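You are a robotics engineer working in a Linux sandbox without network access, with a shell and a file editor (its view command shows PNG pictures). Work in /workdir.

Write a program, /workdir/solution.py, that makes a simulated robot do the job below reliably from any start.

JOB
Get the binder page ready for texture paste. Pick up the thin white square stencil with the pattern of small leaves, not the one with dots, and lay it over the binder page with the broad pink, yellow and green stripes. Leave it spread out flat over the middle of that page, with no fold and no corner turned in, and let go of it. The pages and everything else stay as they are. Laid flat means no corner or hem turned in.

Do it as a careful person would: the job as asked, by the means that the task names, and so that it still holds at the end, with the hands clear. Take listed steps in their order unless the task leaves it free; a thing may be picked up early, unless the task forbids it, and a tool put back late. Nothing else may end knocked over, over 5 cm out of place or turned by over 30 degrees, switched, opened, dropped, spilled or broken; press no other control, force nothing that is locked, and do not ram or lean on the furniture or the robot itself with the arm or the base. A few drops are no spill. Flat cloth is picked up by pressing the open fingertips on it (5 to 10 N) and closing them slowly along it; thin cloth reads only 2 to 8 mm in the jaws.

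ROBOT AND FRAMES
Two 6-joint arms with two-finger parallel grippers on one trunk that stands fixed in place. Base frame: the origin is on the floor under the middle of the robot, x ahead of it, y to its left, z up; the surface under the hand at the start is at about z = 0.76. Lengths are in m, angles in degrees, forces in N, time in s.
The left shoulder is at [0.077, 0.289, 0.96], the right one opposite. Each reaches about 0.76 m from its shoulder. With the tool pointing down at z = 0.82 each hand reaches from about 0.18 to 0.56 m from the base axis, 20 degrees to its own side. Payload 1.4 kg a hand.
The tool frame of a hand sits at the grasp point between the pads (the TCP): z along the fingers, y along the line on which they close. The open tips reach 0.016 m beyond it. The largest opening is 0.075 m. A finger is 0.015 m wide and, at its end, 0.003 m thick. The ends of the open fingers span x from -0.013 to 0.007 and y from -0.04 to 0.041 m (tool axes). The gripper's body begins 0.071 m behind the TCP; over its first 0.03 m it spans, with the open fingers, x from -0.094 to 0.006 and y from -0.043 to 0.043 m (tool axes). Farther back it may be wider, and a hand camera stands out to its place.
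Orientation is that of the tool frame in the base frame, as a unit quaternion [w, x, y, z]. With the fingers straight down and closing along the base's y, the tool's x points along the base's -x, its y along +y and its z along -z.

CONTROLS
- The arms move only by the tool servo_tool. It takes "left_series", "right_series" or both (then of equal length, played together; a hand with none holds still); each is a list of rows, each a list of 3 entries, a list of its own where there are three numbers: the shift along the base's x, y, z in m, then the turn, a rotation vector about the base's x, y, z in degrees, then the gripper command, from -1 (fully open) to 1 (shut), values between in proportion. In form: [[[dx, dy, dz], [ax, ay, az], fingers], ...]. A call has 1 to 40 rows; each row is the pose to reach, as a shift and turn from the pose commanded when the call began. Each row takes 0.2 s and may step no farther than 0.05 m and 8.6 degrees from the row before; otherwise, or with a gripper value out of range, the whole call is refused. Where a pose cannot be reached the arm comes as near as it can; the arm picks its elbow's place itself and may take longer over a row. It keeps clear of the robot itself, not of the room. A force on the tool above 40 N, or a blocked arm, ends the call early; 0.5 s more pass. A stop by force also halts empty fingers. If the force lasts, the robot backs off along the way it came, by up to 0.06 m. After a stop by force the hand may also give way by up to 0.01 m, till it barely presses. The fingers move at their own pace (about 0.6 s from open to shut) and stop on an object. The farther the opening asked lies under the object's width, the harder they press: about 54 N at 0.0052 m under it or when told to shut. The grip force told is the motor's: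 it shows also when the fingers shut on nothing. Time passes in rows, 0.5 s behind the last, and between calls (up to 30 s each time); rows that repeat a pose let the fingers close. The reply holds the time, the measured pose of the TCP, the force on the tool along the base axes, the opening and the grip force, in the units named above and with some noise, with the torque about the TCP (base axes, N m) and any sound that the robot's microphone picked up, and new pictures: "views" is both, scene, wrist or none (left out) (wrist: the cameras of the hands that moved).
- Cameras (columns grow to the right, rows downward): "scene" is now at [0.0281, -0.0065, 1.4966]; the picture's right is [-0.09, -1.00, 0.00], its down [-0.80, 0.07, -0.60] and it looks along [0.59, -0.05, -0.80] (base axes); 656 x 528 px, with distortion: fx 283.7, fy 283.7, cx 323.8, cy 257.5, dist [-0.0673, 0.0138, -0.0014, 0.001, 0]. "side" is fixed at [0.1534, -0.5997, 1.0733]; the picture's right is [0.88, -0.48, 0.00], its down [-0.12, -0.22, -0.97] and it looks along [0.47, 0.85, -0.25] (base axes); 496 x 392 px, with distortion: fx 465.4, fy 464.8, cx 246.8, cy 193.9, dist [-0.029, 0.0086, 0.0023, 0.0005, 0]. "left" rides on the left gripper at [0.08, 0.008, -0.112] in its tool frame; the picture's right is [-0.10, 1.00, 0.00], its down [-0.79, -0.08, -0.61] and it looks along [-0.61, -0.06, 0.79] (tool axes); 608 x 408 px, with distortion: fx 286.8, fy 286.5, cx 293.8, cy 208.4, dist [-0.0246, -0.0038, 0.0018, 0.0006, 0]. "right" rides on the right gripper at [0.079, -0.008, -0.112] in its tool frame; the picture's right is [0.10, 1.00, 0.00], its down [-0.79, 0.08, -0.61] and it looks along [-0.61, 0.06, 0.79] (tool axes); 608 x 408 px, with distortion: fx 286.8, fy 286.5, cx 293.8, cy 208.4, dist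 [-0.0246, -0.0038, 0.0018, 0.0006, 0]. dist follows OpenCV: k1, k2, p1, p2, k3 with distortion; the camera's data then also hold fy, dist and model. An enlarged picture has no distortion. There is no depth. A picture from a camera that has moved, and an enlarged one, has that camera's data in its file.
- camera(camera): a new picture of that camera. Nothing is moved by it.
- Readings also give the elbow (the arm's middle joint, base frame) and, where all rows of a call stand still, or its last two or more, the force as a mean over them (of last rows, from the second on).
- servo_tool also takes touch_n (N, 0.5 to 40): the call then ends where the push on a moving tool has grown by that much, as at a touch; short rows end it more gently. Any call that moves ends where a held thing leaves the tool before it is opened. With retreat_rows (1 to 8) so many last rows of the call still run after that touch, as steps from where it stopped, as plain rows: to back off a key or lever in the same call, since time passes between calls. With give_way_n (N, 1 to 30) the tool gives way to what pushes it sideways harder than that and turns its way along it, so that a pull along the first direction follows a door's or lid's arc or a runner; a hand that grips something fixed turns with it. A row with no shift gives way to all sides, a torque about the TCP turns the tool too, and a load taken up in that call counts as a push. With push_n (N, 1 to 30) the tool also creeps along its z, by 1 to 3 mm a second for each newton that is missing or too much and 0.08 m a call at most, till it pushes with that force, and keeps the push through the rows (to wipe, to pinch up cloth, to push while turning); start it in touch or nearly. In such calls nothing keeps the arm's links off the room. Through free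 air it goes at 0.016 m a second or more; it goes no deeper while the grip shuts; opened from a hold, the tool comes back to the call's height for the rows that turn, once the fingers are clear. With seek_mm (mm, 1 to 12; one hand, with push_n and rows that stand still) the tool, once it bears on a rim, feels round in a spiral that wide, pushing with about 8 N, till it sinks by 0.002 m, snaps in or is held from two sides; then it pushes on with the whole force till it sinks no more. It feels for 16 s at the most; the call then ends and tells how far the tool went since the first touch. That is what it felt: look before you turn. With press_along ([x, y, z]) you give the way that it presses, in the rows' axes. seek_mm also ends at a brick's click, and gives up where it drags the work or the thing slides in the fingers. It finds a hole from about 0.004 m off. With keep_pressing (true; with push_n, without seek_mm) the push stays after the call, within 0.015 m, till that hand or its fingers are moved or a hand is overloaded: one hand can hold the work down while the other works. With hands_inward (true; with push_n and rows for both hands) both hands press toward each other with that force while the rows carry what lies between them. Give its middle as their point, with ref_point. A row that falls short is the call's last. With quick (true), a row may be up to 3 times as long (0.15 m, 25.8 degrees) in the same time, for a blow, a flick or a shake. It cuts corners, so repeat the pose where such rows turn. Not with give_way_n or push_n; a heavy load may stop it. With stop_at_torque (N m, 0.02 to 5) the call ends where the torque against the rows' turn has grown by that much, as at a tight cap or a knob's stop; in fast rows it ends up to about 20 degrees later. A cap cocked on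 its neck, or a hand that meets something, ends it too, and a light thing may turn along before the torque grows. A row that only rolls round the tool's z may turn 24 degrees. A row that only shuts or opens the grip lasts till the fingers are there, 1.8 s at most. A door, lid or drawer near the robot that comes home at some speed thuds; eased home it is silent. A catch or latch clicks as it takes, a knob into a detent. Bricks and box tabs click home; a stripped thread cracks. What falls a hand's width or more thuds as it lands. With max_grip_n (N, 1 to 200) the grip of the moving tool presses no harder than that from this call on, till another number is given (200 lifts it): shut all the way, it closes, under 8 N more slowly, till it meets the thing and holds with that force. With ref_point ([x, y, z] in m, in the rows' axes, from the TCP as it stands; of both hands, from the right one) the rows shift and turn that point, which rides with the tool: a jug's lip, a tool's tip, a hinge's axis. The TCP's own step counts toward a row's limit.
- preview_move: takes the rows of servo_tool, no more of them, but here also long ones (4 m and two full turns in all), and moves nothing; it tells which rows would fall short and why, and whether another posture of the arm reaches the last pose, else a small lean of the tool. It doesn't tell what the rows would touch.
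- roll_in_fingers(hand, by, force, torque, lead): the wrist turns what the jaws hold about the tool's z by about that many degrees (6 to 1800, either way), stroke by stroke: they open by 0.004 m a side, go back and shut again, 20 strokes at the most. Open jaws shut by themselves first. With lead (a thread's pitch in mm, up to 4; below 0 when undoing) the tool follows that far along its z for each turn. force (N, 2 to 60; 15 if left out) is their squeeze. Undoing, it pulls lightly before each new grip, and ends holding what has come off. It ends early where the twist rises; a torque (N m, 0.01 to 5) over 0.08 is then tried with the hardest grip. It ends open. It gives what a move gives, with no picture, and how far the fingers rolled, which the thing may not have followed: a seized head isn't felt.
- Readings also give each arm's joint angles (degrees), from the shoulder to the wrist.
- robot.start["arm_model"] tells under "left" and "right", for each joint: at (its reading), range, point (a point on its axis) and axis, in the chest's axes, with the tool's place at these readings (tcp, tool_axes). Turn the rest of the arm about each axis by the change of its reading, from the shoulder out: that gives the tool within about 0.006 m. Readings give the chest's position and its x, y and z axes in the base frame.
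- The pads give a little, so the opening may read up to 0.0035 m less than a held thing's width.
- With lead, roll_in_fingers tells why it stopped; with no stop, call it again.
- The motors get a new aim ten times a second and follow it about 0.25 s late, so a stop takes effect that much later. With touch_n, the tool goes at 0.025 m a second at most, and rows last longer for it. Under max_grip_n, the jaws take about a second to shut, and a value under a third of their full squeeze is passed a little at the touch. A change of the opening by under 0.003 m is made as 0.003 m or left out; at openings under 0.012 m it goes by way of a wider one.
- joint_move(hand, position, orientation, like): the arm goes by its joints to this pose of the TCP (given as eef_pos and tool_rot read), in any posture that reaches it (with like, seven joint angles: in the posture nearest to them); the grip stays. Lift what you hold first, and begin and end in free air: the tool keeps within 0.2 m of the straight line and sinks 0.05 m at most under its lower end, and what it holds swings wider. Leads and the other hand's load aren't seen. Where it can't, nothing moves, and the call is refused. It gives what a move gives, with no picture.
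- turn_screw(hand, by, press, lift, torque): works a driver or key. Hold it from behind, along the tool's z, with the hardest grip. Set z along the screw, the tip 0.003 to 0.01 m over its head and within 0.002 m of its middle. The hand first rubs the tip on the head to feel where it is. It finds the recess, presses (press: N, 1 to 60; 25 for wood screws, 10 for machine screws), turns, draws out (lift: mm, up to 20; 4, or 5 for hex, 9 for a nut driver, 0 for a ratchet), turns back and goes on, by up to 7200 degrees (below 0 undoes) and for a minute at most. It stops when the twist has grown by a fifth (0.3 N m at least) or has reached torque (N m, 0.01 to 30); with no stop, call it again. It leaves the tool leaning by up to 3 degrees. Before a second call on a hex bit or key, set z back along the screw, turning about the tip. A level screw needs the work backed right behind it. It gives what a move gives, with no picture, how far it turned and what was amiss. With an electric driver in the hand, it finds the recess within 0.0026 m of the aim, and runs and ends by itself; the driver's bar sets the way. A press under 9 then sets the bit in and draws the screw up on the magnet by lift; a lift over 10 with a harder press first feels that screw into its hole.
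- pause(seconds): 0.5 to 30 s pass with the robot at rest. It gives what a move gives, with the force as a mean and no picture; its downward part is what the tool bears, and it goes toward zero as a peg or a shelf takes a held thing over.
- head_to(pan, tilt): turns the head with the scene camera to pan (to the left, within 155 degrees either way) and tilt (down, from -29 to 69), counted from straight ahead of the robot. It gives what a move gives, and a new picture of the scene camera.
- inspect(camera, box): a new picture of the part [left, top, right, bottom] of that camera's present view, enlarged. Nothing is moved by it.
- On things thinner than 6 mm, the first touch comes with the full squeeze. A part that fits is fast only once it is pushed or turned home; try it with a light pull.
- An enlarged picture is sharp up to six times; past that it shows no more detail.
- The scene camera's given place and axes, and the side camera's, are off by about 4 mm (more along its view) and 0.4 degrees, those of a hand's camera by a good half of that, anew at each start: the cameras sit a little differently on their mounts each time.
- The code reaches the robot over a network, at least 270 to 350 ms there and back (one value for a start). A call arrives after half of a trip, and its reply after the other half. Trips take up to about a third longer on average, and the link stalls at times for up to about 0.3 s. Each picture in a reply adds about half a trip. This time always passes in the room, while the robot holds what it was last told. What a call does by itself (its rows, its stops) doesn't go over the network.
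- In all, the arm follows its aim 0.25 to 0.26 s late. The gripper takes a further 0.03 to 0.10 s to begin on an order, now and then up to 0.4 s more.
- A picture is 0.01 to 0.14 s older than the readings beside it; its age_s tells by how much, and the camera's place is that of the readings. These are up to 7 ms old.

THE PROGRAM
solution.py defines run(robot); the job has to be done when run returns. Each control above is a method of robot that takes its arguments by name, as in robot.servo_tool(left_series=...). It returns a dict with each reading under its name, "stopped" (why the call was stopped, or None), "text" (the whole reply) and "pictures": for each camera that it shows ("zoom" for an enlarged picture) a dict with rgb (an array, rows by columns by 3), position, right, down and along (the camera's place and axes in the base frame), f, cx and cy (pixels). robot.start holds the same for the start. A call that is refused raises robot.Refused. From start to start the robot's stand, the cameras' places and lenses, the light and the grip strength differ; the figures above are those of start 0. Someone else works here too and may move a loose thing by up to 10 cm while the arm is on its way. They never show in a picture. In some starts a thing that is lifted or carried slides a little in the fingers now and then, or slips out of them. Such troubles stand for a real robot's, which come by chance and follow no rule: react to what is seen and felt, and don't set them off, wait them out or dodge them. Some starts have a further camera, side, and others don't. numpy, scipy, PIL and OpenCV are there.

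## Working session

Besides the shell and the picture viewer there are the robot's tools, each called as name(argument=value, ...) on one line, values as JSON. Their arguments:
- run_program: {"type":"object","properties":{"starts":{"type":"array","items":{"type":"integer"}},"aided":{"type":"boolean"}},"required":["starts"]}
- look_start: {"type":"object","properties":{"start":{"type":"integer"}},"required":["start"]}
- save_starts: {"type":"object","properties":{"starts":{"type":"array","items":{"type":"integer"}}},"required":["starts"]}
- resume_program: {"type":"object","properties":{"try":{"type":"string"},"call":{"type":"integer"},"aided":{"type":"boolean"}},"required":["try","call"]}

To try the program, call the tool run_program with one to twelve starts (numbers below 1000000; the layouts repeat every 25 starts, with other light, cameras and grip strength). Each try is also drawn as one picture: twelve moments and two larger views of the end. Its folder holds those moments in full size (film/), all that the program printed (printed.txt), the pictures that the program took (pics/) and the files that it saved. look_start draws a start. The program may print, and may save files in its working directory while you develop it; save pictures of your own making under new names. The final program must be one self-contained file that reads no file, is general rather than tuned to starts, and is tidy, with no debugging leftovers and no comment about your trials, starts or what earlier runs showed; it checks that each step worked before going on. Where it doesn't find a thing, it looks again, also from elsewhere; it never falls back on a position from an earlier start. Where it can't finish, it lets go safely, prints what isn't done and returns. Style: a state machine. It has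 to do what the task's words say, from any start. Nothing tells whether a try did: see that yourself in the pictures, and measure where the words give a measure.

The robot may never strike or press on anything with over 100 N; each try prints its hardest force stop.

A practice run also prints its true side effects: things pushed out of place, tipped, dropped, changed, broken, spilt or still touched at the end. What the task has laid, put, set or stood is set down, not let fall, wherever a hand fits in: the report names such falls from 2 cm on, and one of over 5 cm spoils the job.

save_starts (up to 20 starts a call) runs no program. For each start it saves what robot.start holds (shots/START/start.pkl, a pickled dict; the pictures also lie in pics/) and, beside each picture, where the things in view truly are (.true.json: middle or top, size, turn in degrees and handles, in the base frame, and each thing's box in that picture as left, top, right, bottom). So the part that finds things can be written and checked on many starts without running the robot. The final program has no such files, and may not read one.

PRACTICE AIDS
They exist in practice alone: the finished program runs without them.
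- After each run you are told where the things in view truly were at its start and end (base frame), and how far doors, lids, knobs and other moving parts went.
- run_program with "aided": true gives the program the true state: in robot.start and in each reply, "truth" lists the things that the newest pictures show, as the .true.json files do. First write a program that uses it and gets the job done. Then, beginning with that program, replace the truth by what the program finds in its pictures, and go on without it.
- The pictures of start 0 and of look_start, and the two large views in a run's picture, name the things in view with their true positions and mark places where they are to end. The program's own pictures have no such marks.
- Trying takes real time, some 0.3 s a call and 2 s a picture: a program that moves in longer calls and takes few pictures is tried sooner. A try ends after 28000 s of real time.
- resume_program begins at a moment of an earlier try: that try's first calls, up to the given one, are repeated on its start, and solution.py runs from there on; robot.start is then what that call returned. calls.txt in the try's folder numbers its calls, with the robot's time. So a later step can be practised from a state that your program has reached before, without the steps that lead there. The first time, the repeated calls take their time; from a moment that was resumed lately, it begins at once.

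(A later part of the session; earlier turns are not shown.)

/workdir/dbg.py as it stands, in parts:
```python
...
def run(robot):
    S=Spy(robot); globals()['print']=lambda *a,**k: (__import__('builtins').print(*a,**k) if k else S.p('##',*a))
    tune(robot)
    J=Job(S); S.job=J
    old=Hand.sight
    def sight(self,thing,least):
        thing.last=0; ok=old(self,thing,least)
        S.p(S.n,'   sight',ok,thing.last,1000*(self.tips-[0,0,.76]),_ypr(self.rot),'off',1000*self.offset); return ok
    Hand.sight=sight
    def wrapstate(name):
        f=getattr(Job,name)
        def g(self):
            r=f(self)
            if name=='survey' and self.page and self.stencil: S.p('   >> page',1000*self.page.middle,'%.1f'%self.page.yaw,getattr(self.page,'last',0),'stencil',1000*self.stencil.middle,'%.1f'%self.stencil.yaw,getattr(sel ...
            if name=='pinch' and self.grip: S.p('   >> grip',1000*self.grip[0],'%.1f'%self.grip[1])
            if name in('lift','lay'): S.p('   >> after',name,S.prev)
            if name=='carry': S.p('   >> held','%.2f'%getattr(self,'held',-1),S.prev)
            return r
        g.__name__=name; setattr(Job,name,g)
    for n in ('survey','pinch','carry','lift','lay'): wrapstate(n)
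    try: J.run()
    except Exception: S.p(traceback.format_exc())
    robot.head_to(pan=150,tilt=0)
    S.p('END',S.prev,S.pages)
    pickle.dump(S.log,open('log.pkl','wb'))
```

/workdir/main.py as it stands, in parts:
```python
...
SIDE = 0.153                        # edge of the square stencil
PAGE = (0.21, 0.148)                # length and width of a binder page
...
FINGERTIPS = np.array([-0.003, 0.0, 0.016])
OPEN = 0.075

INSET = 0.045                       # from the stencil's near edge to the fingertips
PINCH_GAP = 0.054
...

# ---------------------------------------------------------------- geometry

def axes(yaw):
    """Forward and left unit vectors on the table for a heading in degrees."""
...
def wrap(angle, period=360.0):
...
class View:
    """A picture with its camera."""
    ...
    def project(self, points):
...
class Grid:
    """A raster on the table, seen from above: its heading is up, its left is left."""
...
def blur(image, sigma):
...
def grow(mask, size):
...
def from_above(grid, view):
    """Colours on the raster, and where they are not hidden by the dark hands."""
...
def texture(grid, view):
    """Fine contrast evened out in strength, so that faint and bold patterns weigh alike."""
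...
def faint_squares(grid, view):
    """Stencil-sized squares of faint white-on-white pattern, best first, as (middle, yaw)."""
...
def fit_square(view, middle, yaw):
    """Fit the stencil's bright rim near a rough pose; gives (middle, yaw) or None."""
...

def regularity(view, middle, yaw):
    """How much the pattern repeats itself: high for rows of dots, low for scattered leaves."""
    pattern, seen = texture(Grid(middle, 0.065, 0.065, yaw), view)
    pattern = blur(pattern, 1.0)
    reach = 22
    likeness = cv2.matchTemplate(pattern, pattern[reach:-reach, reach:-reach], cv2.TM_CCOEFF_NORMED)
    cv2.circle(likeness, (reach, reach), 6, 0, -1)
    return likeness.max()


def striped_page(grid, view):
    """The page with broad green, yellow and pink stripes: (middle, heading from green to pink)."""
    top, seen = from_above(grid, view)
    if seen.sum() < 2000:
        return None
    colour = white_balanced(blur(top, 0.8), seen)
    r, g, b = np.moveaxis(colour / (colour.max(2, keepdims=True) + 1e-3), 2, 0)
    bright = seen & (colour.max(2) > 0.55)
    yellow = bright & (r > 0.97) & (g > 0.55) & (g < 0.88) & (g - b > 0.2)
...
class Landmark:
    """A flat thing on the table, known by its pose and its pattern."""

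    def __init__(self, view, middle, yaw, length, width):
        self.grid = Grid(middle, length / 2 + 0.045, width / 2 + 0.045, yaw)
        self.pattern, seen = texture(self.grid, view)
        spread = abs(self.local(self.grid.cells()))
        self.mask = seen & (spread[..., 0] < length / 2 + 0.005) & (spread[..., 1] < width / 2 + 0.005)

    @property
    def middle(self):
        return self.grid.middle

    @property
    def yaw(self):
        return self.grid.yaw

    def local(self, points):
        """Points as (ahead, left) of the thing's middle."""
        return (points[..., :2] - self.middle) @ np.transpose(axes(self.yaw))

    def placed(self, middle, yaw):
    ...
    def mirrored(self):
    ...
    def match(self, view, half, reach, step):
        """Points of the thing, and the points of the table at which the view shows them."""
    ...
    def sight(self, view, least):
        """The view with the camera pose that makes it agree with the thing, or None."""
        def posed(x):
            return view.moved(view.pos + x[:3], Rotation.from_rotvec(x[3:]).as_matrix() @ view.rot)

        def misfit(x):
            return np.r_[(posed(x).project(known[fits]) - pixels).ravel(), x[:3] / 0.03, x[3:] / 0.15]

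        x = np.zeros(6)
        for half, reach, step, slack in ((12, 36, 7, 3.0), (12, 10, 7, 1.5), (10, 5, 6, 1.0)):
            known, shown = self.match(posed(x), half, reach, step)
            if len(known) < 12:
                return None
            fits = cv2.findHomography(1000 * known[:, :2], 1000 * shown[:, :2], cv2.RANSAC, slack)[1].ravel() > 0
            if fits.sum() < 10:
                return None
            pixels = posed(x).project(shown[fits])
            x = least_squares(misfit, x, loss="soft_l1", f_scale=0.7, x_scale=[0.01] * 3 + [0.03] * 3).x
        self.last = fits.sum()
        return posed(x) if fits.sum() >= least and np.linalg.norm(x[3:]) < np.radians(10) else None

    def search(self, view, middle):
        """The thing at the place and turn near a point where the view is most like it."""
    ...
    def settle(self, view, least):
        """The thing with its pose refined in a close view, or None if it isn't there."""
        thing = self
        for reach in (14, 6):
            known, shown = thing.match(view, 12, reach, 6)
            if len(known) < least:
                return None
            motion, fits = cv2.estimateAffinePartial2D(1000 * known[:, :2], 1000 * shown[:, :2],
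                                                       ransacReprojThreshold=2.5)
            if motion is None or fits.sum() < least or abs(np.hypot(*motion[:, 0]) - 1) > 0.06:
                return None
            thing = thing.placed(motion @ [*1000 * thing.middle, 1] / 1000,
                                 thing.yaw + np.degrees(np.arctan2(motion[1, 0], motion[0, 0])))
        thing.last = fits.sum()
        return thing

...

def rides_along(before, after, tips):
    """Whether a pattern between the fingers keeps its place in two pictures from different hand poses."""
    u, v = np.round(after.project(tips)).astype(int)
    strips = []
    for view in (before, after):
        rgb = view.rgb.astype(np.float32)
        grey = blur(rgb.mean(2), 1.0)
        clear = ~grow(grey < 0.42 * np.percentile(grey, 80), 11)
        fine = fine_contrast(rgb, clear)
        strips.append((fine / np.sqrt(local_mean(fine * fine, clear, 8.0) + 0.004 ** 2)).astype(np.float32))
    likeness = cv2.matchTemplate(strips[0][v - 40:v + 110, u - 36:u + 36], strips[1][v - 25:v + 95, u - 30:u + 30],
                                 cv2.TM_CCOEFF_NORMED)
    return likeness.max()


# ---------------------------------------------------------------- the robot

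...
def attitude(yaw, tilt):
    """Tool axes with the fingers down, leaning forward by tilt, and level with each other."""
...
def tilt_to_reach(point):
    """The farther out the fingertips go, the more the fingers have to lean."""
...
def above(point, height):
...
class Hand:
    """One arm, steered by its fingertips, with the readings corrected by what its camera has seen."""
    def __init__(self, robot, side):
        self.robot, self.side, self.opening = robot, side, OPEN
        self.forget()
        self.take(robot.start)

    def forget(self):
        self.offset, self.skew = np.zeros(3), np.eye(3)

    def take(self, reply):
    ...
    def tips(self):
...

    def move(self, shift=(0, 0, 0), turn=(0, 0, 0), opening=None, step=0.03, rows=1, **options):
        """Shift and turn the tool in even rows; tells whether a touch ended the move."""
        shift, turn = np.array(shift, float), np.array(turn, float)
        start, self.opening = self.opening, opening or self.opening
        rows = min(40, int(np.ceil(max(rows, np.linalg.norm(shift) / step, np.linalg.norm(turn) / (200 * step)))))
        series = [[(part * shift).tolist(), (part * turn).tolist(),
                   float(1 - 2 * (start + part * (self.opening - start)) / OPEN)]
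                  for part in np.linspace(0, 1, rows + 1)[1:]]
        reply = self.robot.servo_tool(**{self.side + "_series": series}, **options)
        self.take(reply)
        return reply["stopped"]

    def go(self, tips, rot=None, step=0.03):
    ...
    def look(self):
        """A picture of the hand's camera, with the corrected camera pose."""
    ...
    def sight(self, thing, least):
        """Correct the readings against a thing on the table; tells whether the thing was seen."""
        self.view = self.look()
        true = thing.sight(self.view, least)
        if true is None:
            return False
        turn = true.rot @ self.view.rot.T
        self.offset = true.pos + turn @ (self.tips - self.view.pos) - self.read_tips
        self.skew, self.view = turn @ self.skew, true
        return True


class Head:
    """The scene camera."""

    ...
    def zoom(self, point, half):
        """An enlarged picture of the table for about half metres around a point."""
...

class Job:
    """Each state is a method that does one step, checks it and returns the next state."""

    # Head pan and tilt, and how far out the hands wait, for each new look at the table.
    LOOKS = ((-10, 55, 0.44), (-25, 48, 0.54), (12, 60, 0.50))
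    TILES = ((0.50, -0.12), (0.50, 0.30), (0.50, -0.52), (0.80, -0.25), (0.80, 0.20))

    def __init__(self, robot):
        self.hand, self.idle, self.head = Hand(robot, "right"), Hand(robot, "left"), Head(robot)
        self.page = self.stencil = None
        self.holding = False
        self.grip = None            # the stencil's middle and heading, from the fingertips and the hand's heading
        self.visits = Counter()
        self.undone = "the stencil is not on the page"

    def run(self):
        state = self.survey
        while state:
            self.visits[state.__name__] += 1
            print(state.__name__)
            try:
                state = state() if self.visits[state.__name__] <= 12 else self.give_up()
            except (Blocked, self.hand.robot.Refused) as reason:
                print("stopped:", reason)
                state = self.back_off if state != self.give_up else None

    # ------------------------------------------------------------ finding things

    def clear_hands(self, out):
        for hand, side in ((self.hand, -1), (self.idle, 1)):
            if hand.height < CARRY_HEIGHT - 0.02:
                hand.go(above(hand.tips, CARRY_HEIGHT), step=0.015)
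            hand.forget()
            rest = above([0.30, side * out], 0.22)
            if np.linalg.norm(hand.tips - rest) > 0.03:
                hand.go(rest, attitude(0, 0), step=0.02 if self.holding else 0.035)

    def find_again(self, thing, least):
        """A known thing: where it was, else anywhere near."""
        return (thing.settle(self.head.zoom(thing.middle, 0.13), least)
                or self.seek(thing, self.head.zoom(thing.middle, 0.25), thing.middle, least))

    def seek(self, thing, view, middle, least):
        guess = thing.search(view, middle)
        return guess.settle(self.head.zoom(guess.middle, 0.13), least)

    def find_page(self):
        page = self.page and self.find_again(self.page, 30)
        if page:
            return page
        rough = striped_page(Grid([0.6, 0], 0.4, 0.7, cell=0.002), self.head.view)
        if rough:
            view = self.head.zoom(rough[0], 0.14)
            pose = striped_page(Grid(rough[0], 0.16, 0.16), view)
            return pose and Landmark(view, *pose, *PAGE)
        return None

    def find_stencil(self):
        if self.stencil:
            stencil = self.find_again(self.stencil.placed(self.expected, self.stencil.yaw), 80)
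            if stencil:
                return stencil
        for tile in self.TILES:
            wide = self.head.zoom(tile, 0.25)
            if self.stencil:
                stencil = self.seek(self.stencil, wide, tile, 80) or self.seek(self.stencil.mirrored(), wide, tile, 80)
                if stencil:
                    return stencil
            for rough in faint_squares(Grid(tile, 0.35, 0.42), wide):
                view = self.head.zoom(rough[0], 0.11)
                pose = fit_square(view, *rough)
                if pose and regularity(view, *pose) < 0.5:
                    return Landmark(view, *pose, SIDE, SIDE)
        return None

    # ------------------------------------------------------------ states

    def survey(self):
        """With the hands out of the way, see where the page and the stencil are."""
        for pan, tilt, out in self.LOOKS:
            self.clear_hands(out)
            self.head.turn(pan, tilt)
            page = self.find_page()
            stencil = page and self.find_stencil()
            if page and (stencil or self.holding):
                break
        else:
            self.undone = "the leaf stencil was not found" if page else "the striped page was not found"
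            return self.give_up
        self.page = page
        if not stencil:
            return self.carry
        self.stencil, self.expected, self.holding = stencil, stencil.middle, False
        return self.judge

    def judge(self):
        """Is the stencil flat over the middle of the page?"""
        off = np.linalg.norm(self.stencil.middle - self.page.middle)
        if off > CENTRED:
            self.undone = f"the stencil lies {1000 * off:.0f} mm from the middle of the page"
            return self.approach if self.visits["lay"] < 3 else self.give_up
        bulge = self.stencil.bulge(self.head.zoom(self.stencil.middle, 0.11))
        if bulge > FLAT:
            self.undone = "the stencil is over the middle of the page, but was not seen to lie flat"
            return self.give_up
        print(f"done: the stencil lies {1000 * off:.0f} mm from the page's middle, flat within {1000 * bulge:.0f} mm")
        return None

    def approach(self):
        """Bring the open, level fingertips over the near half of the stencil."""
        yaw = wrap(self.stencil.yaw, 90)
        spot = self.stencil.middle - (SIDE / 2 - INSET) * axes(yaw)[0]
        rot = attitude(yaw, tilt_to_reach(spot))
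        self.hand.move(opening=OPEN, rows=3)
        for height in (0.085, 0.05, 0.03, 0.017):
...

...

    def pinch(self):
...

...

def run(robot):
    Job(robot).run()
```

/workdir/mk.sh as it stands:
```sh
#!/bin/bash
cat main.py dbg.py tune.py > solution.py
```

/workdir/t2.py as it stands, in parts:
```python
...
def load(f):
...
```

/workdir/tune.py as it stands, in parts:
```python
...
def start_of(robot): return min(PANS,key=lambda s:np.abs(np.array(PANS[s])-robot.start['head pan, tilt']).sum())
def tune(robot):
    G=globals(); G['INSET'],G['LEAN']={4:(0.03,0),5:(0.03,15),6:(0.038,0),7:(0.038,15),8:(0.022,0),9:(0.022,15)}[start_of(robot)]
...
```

View /workdir/v/a.png

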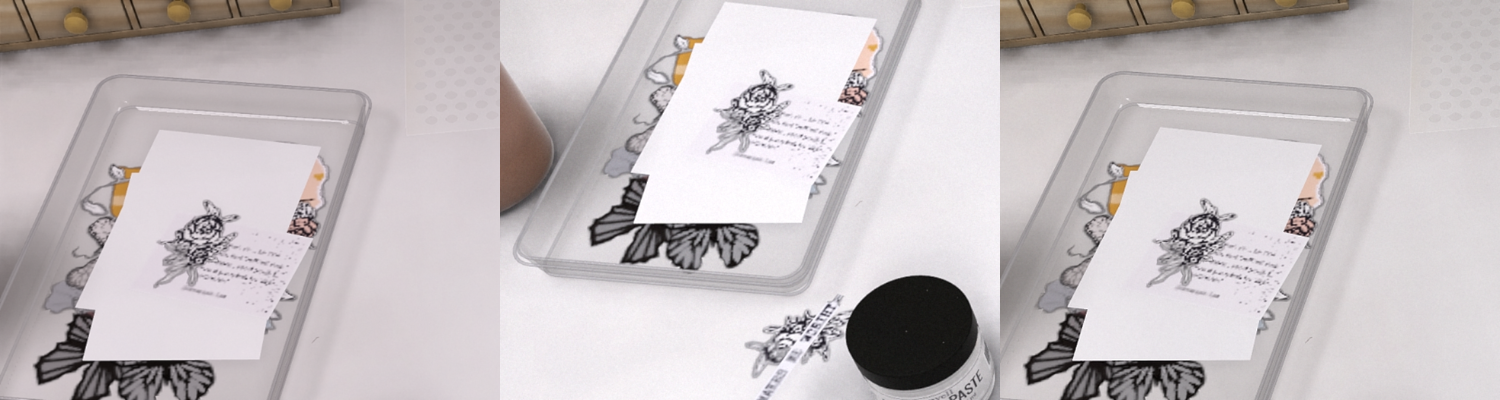

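```bash
cd /workdir && cp main.py main_v1.py && python3 - <<'E'
s=open('main.py').read()
def rep(a,b,n=1):
    global s
    assert s.count(a)>=1,a
    s=s.replace(a,b) if n==0 else s.replace(a,b,n)
def between(a,b,new):
    global s
    i=s.index(a); j=s.index(b,i); s=s[:i]+new+s[j:]
between('INSET = 0.045','# ---------------------------------------------------------------- geometry','''INSET = 0.038                       # from the stencil's near edge to the fingertips
PINCH_GAP = 0.054
# For each attempt at the pinch: the push, and how far the stencil's sides must be drawn in.
PRESSES = ((10, 0.018), (11, 0.017), (13, 0.015))
# The gap between the fingers from each height on, while the arch is lifted.
ARCH = ((-1, 0.051), (0.001, 0.048), (0.004, 0.045), (0.009, 0.042), (0.016, 0.039), (0.023, 0.036),
        (0.030, 0.033), (0.036, 0.030), (0.041, 0.027))
LOOSE_GAP = 0.036                   # at which the stencil can still swivel between the fingers
CARRY_HEIGHT = 0.14                 # of the fingertips above the table

CENTRED = 0.025
FLAT = 0.015


''')
between('def regularity(','def striped_page(','''def has_leaves(view, middle, yaw):
    """Whether a square is white all over, with a scattered pattern that doesn't repeat as dots do."""
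    grid = Grid(middle, 0.065, 0.065, yaw)
    colour = blur(from_above(grid, view)[0], 1.0)
    if np.percentile((colour / np.median(colour, axis=(0, 1))).min(2), 1) < 0.8:
        return False
    pattern = blur(texture(grid, view)[0], 1.0)
    reach = 22
    likeness = cv2.matchTemplate(pattern, pattern[reach:-reach, reach:-reach], cv2.TM_CCOEFF_NORMED)
    cv2.circle(likeness, (reach, reach), 6, 0, -1)
    return likeness.max() < 0.5


''')
rep("        self.last = fits.sum()\n",""); rep("        thing.last = fits.sum()\n","")
between('def rides_along(','# ---------------------------------------------------------------- the robot','''def flaps_show(view, tips):
    """Whether the hanging sides of the stencil stand out past the fingertips in a hand's picture.

    They run up the picture, where neither the bare table nor the stripes have any edges.
    """
    u, v = np.round(view.project(tips)).astype(int)
    zone = np.s_[max(v - 80, 0):v - 10, u - 55:u + 55]
    rgb = view.rgb.astype(np.float32)
    grey = blur(rgb.mean(2), 1.0)
    fingers = grow(grey < 0.42 * np.percentile(grey, 80), 13)[zone]
    level = cv2.GaussianBlur(np.log(rgb.min(2) + 20), (0, 0), 1.0, sigmaY=2.5)
    down, across = (abs(slope[zone]) for slope in np.gradient(level))
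    upright = (across > 1.5 * down) & (across > max(6 * np.median(across), 0.008)) & ~fingers
    return upright.any(1).mean() > 0.3


''')
rep("0, 38))","0, 42))")
rep('''        self.robot, self.side, self.opening = robot, side, OPEN
        self.forget()
''','''        self.robot, self.side, self.opening = robot, side, OPEN
        self.offset, self.skew = np.zeros(3), np.eye(3)
''')
rep('''    def forget(self):
''','''    def forget(self):
        """Drop the correction, which holds only near the posture in which it was seen."""
''')
rep('''        self.view = self.look()
        true = thing.sight(self.view, least)
        if true is None:
            return False
        turn = true.rot @ self.view.rot.T
        self.offset = true.pos + turn @ (self.tips - self.view.pos) - self.read_tips
        self.skew, self.view = turn @ self.skew, true
        return True
''','''        view = self.look()
        true = thing.sight(view, least)
        if true is None:
            return False
        turn = true.rot @ view.rot.T
        self.offset = true.pos + turn @ (self.tips - view.pos) - self.read_tips
        self.skew = turn @ self.skew
        return True

    def has_stencil(self):
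        return flaps_show(self.look(), self.tips)
''')
rep('''    def move(self, shift=(0, 0, 0)''','''    @property
    def tilt(self):
        return np.degrees(np.arctan2(self.rot[:2, 2] @ axes(self.yaw)[0], -self.rot[2, 2]))

    def move(self, shift=(0, 0, 0)''')
between('class Job:','def run(robot):','''class Job:
    """Each state is a method that does one step, checks it and returns the next state."""

    # Head pan and tilt, and how far out the hands wait, for each new look at the table.
    LOOKS = ((-10, 55, 0.44), (-25, 48, 0.54), (12, 60, 0.50))
    # The parts of the table that are enlarged in turn to search it.
    TILES = ((0.50, -0.12), (0.50, 0.30), (0.50, -0.52), (0.80, -0.25), (0.80, 0.20))

    def __init__(self, robot):
        self.robot = robot
        self.hand, self.idle, self.head = Hand(robot, "right"), Hand(robot, "left"), Head(robot)
        self.page = self.stencil = None
        self.expected = None        # where to look for the stencil first
        self.contact = None         # the fingertips' reading where they met the stencil
        self.grip = None            # the stencil's middle and heading, from the fingertips and the hand's heading
        self.holding = False
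        self.searched = False       # since it was lifted, the table has been searched for the stencil in vain
        self.visits = Counter()
        self.undone = "the stencil is not on the page"

    def run(self):
        state = self.survey
        while state:
            self.visits[state.__name__] += 1
            if self.visits[state.__name__] > 12:
                state = self.give_up
            print(state.__name__)
            try:
                state = state()
            except (Blocked, self.robot.Refused) as reason:
                print("stopped:", reason)
                state = None if state == self.give_up else self.back_off

    # ------------------------------------------------------------ finding things

    def clear_hands(self, out):
        for hand, side in ((self.hand, -1), (self.idle, 1)):
            if hand.height < CARRY_HEIGHT - 0.02:
                hand.go(above(hand.tips, CARRY_HEIGHT), step=0.015)
            hand.forget()
            rest = above([0.30, side * out], 0.22)
            if np.linalg.norm(hand.tips - rest) > 0.03:
                hand.go(rest, attitude(0, 0), step=0.02 if self.holding else 0.035)

    def seek(self, thing, middle, least):
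        """A known thing near a point, or None."""
        wide = self.head.zoom(middle, 0.25)
        for side in (thing, thing.mirrored()):
            guess = side.search(wide, middle)
            found = guess.settle(self.head.zoom(guess.middle, 0.13), least)
            if found:
                return found
        return None

    def find_page(self):
        if self.page:
            page = (self.page.settle(self.head.zoom(self.page.middle, 0.13), 30)
                    or self.seek(self.page, self.page.middle, 30))
            if page:
                return page
        rough = striped_page(Grid([0.6, 0], 0.4, 0.7, cell=0.002), self.head.view)
        if not rough:
            return None
        view = self.head.zoom(rough[0], 0.14)
        pose = striped_page(Grid(rough[0], 0.16, 0.16), view)
        return pose and Landmark(view, *pose, *PAGE)

    def discover_stencil(self):
        for tile in self.TILES:
            for rough in faint_squares(Grid(tile, 0.35, 0.42), self.head.zoom(tile, 0.25)):
                view = self.head.zoom(rough[0], 0.11)
                pose = fit_square(view, *rough)
                if pose and has_leaves(view, *pose):
                    return Landmark(view, *pose, SIDE, SIDE)
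        return None

    def find_stencil(self):
        """Once its pattern is known, nothing else is taken for the stencil."""
        if not self.stencil:
            return self.discover_stencil()
        stencil = self.stencil.placed(self.expected, self.stencil.yaw).settle(self.head.zoom(self.expected, 0.13), 80)
        for middle in (self.expected, *self.TILES):
            stencil = stencil or self.seek(self.stencil, middle, 80)
        return stencil

    # ------------------------------------------------------------ states

    def survey(self):
        """With the hands out of the way, see where the page and the stencil are."""
        for pan, tilt, out in self.LOOKS:
            self.clear_hands(out)
            self.head.turn(pan, tilt)
            page = self.find_page()
            stencil = page and self.find_stencil()
            if page and (stencil or self.holding):
                break
        else:
            self.undone = "the leaf stencil was not found" if page else "the striped page was not found"
            return self.give_up
        self.page = page
        if not stencil:
            self.searched = True
            return self.carry
        self.stencil, self.expected, self.holding = stencil, stencil.middle, False
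        return self.judge

    def judge(self):
        """Is the stencil flat over the middle of the page?"""
        off = np.linalg.norm(self.stencil.middle - self.page.middle)
        if off > CENTRED:
            self.undone = f"the stencil lies {1000 * off:.0f} mm from the middle of the page"
            return self.approach if self.visits["lay"] < 3 else self.give_up
        bulge = self.stencil.bulge(self.head.zoom(self.stencil.middle, 0.11))
        if bulge > FLAT:
            self.undone = "the stencil is over the middle of the page, but was not seen to lie flat"
            return self.give_up
        print(f"done: the stencil lies {1000 * off:.0f} mm from the page's middle, flat within {1000 * bulge:.0f} mm")
        return None

    def approach(self):
        """Bring the open, level fingertips over the near half of the stencil."""
        yaw = wrap(self.stencil.yaw, 90)
        spot = self.stencil.middle - (SIDE / 2 - INSET) * axes(yaw)[0]
        rot = attitude(yaw, tilt_to_reach(spot))
        self.hand.move(opening=OPEN, rows=3)
        for height in (0.085, 0.05, 0.03, 0.017):
            self.hand.go(above(spot, height), rot, step=0.035)
            if not self.hand.sight(self.stencil, 60):
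                return self.survey
        return self.pinch

    def drawn_in(self):
        """How far the stencil's right and left sides have followed their fingers inward."""
        known, shown = self.stencil.match(self.hand.look(), 8, 22, 4)
        ahead, left = axes(self.hand.yaw)
        place = (known - self.hand.tips)[:, :2]
        beside = abs(place @ ahead) < 0.03
        moved = [(known - shown)[beside & (side * (place @ left) > OPEN / 2), :2] @ left * side for side in (-1, 1)]
        return np.array([np.median(m) if len(m) >= 3 else 0.0 for m in moved])

    def pinch(self):
        """Press the fingertips on the stencil and close them till it arches up between them."""
        hand = self.hand
        hand.move([0, 0, -0.045], step=0.004, touch_n=4)
        self.contact = hand.read_tips
        for push, enough in PRESSES:
            hand.move(rows=8, push_n=push, press_along=[0, 0, -1])
            if not hand.sight(self.stencil, 40) or abs(self.stencil.local(hand.tips)).max() > SIDE / 2:
                break
            self.grip = (np.array(axes(hand.yaw)) @ (self.stencil.middle - hand.tips[:2]),
                         wrap(self.stencil.yaw - hand.yaw, 90))
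            hand.move(opening=PINCH_GAP, rows=5)
            right, left = self.drawn_in()
            if right + left > enough:
                return self.lift
            # The finger that slid gets more of the load.
            roll = np.clip(100 * (left - right), -0.8, 0.8)
            hand.move(turn=[*(roll * axes(hand.yaw)[0]), 0], opening=OPEN, rows=4)
        hand.move([0, 0, 0.06], step=0.01)
        return self.survey

    def lift(self):
        """Rise, narrowing the arch just enough to keep hold: only as its sides hang down can it bend safely.

        On the way the hand takes on the lean that it will need at the page, while the table keeps the
        stencil level.
        """
        hand = self.hand
        self.holding, self.searched = True, False
        self.undone = "the stencil is not on the page"
        lean = tilt_to_reach(self.laying_pose()[0]) - hand.tilt
        hand.move([0, 0, 0.0018 * max(hand.push - 3, 0)], rows=4)
        for _ in range(30):
            rise = hand.read_tips[2] - self.contact[2]
            gap = min(gap for height, gap in ARCH if rise >= height)
            if gap <= LOOSE_GAP and lean > 2:
                hand.move(turn=-lean * hand.rot[:, 1], step=0.015, ref_point=(hand.rot @ FINGERTIPS).tolist())
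                lean = 0
            hand.move([0, 0, 0.003 if rise < 0.01 else 0.005], opening=min(gap, hand.opening))
            if gap == ARCH[-1][1]:
                break
        hand.go(above(hand.tips, CARRY_HEIGHT), step=0.01)
        return self.carry if hand.has_stencil() and not hand.sight(self.stencil, 60) else self.survey

    def laying_pose(self):
        """Where the fingertips go, and the tool's axes there, to have the stencil square on the page."""
        reach, turn = self.grip
        yaw = wrap(self.page.yaw, 90) - turn
        spot = self.page.middle - reach @ np.array(axes(yaw))
        return spot, attitude(yaw, tilt_to_reach(spot))

    def carry(self):
        """Come to the page from its near side, high enough for the stencil to hang clear."""
        hand = self.hand
        spot, rot = self.laying_pose()
        self.expected = self.page.middle
        hand.go(above(spot - [0.14, 0], CARRY_HEIGHT), rot, step=0.018)
        hand.go(above(spot, CARRY_HEIGHT), rot, step=0.015)
        for height in (0.10, 0.07):
            if not hand.sight(self.page, 25):
                return self.survey
            hand.go(above(spot, height), rot, step=0.008)
        return self.lay if (self.searched or hand.has_stencil()) and hand.sight(self.page, 25) else self.survey

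    def set_down(self, spot, rot):
        """Lower the stencil till its edges meet what is below, and open while going on down."""
        hand = self.hand
        hand.go(above(spot, 0.052), rot, step=0.005)
        hand.move(opening=LOOSE_GAP + 0.002, rows=3)
        for _ in range(3):
            if hand.height > 0.036:
                hand.go(above(spot, 0.032), step=0.005)
        hand.move([0, 0, -0.012], opening=OPEN, rows=6)
        self.holding = False
        hand.move(rows=2)
        hand.move([-0.02, 0, 0.09], step=0.01)

    def lay(self):
        self.set_down(*self.laying_pose())
        return self.survey

    def back_off(self):
        self.hand.move([0, 0, 0.05], step=0.01)
        return self.survey

    def give_up(self):
        """Put back whatever is held, take the hands away and say what is not done."""
        print("not done:", self.undone)
        if self.holding:
            rot = attitude(wrap(self.stencil.yaw, 90), tilt_to_reach(self.laying_pose()[0]))
            self.hand.forget()
            self.hand.go(above(self.hand.tips, CARRY_HEIGHT), step=0.015)
            self.hand.go(above(self.contact, CARRY_HEIGHT), rot, step=0.018)
            self.set_down(self.contact, rot)
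        self.clear_hands(self.LOOKS[0][2])
        return None


''')
open('main.py','w').write(s)
d=open('dbg.py').read()
d=d.replace("thing.last=0; ok=old","ok=old").replace("ok,thing.last,","ok,")
d=d.replace("getattr(self.page,'last',0),","").replace(",getattr(self.stencil,'last',0)","")
d=d.replace("'%.2f'%getattr(self,'held',-1),S.prev","r.__name__,S.prev")
d=d.replace("    def wrapstate(name):","""    od=Job.drawn_in
    def drawn(self):
        r=od(self); S.p('## drawn',1000*r); return r
    Job.drawn_in=drawn
    oh=Hand.has_stencil
    def hs(self):
        r=oh(self); S.p(S.n,'   flaps',r); return r
    Hand.has_stencil=hs
    def wrapstate(name):""").replace("    robot.head_to(pan=150,tilt=0)\n","")
open('dbg.py','w').write(d)
t=open('tune.py').read().split('def tune')[0]+'def tune(robot): pass\n'
open('tune.py','w').write(t)
E
./mk.sh && python3 -c "import solution" && python3 -m pyflakes main.py 2>&1 | head
cat > t8.py <<'E'
# first-time detection on the saved survey pictures of earlier runs
import pickle,glob,numpy as np
from main import *
for d in sorted(glob.glob('runs/01[12]_*')):
    L=pickle.load(open(d+'/log.pkl','rb')); out=[]
    for n,(name,kw,r) in enumerate(L,1):
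        if name!='inspect' or len(out)>4: continue
        v=View(r['pictures']['zoom']); h,w=v.rgb.shape[:2]; ray=v.rot@np.linalg.inv(v.lens)@[w/2,h/2,1]; c=v.pos+ray*(0.76-v.pos[2])/ray[2]
        if abs(h/2/v.lens[0,0]*((c-v.pos)@v.rot[:,2])-0.11)>0.012: continue
        p=fit_square(v,c[:2],0) or fit_square(v,c[:2],-15)
        if p: out.append('(%.2f,%.2f)%s'%(*p[0],has_leaves(v,*p)))
    print(d,*out)
E
python3 t8.py
```

```text
python3.13: No module named pyflakes
runs/011_start3 (0.37,-0.14)True
runs/011_start4 (0.38,-0.25)True
runs/011_start5 (0.38,-0.19)True
runs/012_start4 (0.38,-0.25)True (0.64,-0.22)False (0.78,0.17)False
runs/012_start5 (0.38,-0.19)True
runs/012_start6 (0.39,-0.15)True (0.86,-0.43)False (0.90,0.09)False (0.71,0.28)False
runs/012_start7 (0.38,-0.26)True
runs/012_start8 (0.38,-0.20)True (0.65,-0.17)False (0.78,0.22)False (0.89,-0.01)False (0.80,-0.49)False
runs/012_start9 (0.38,-0.24)True (0.61,-0.09)False
```

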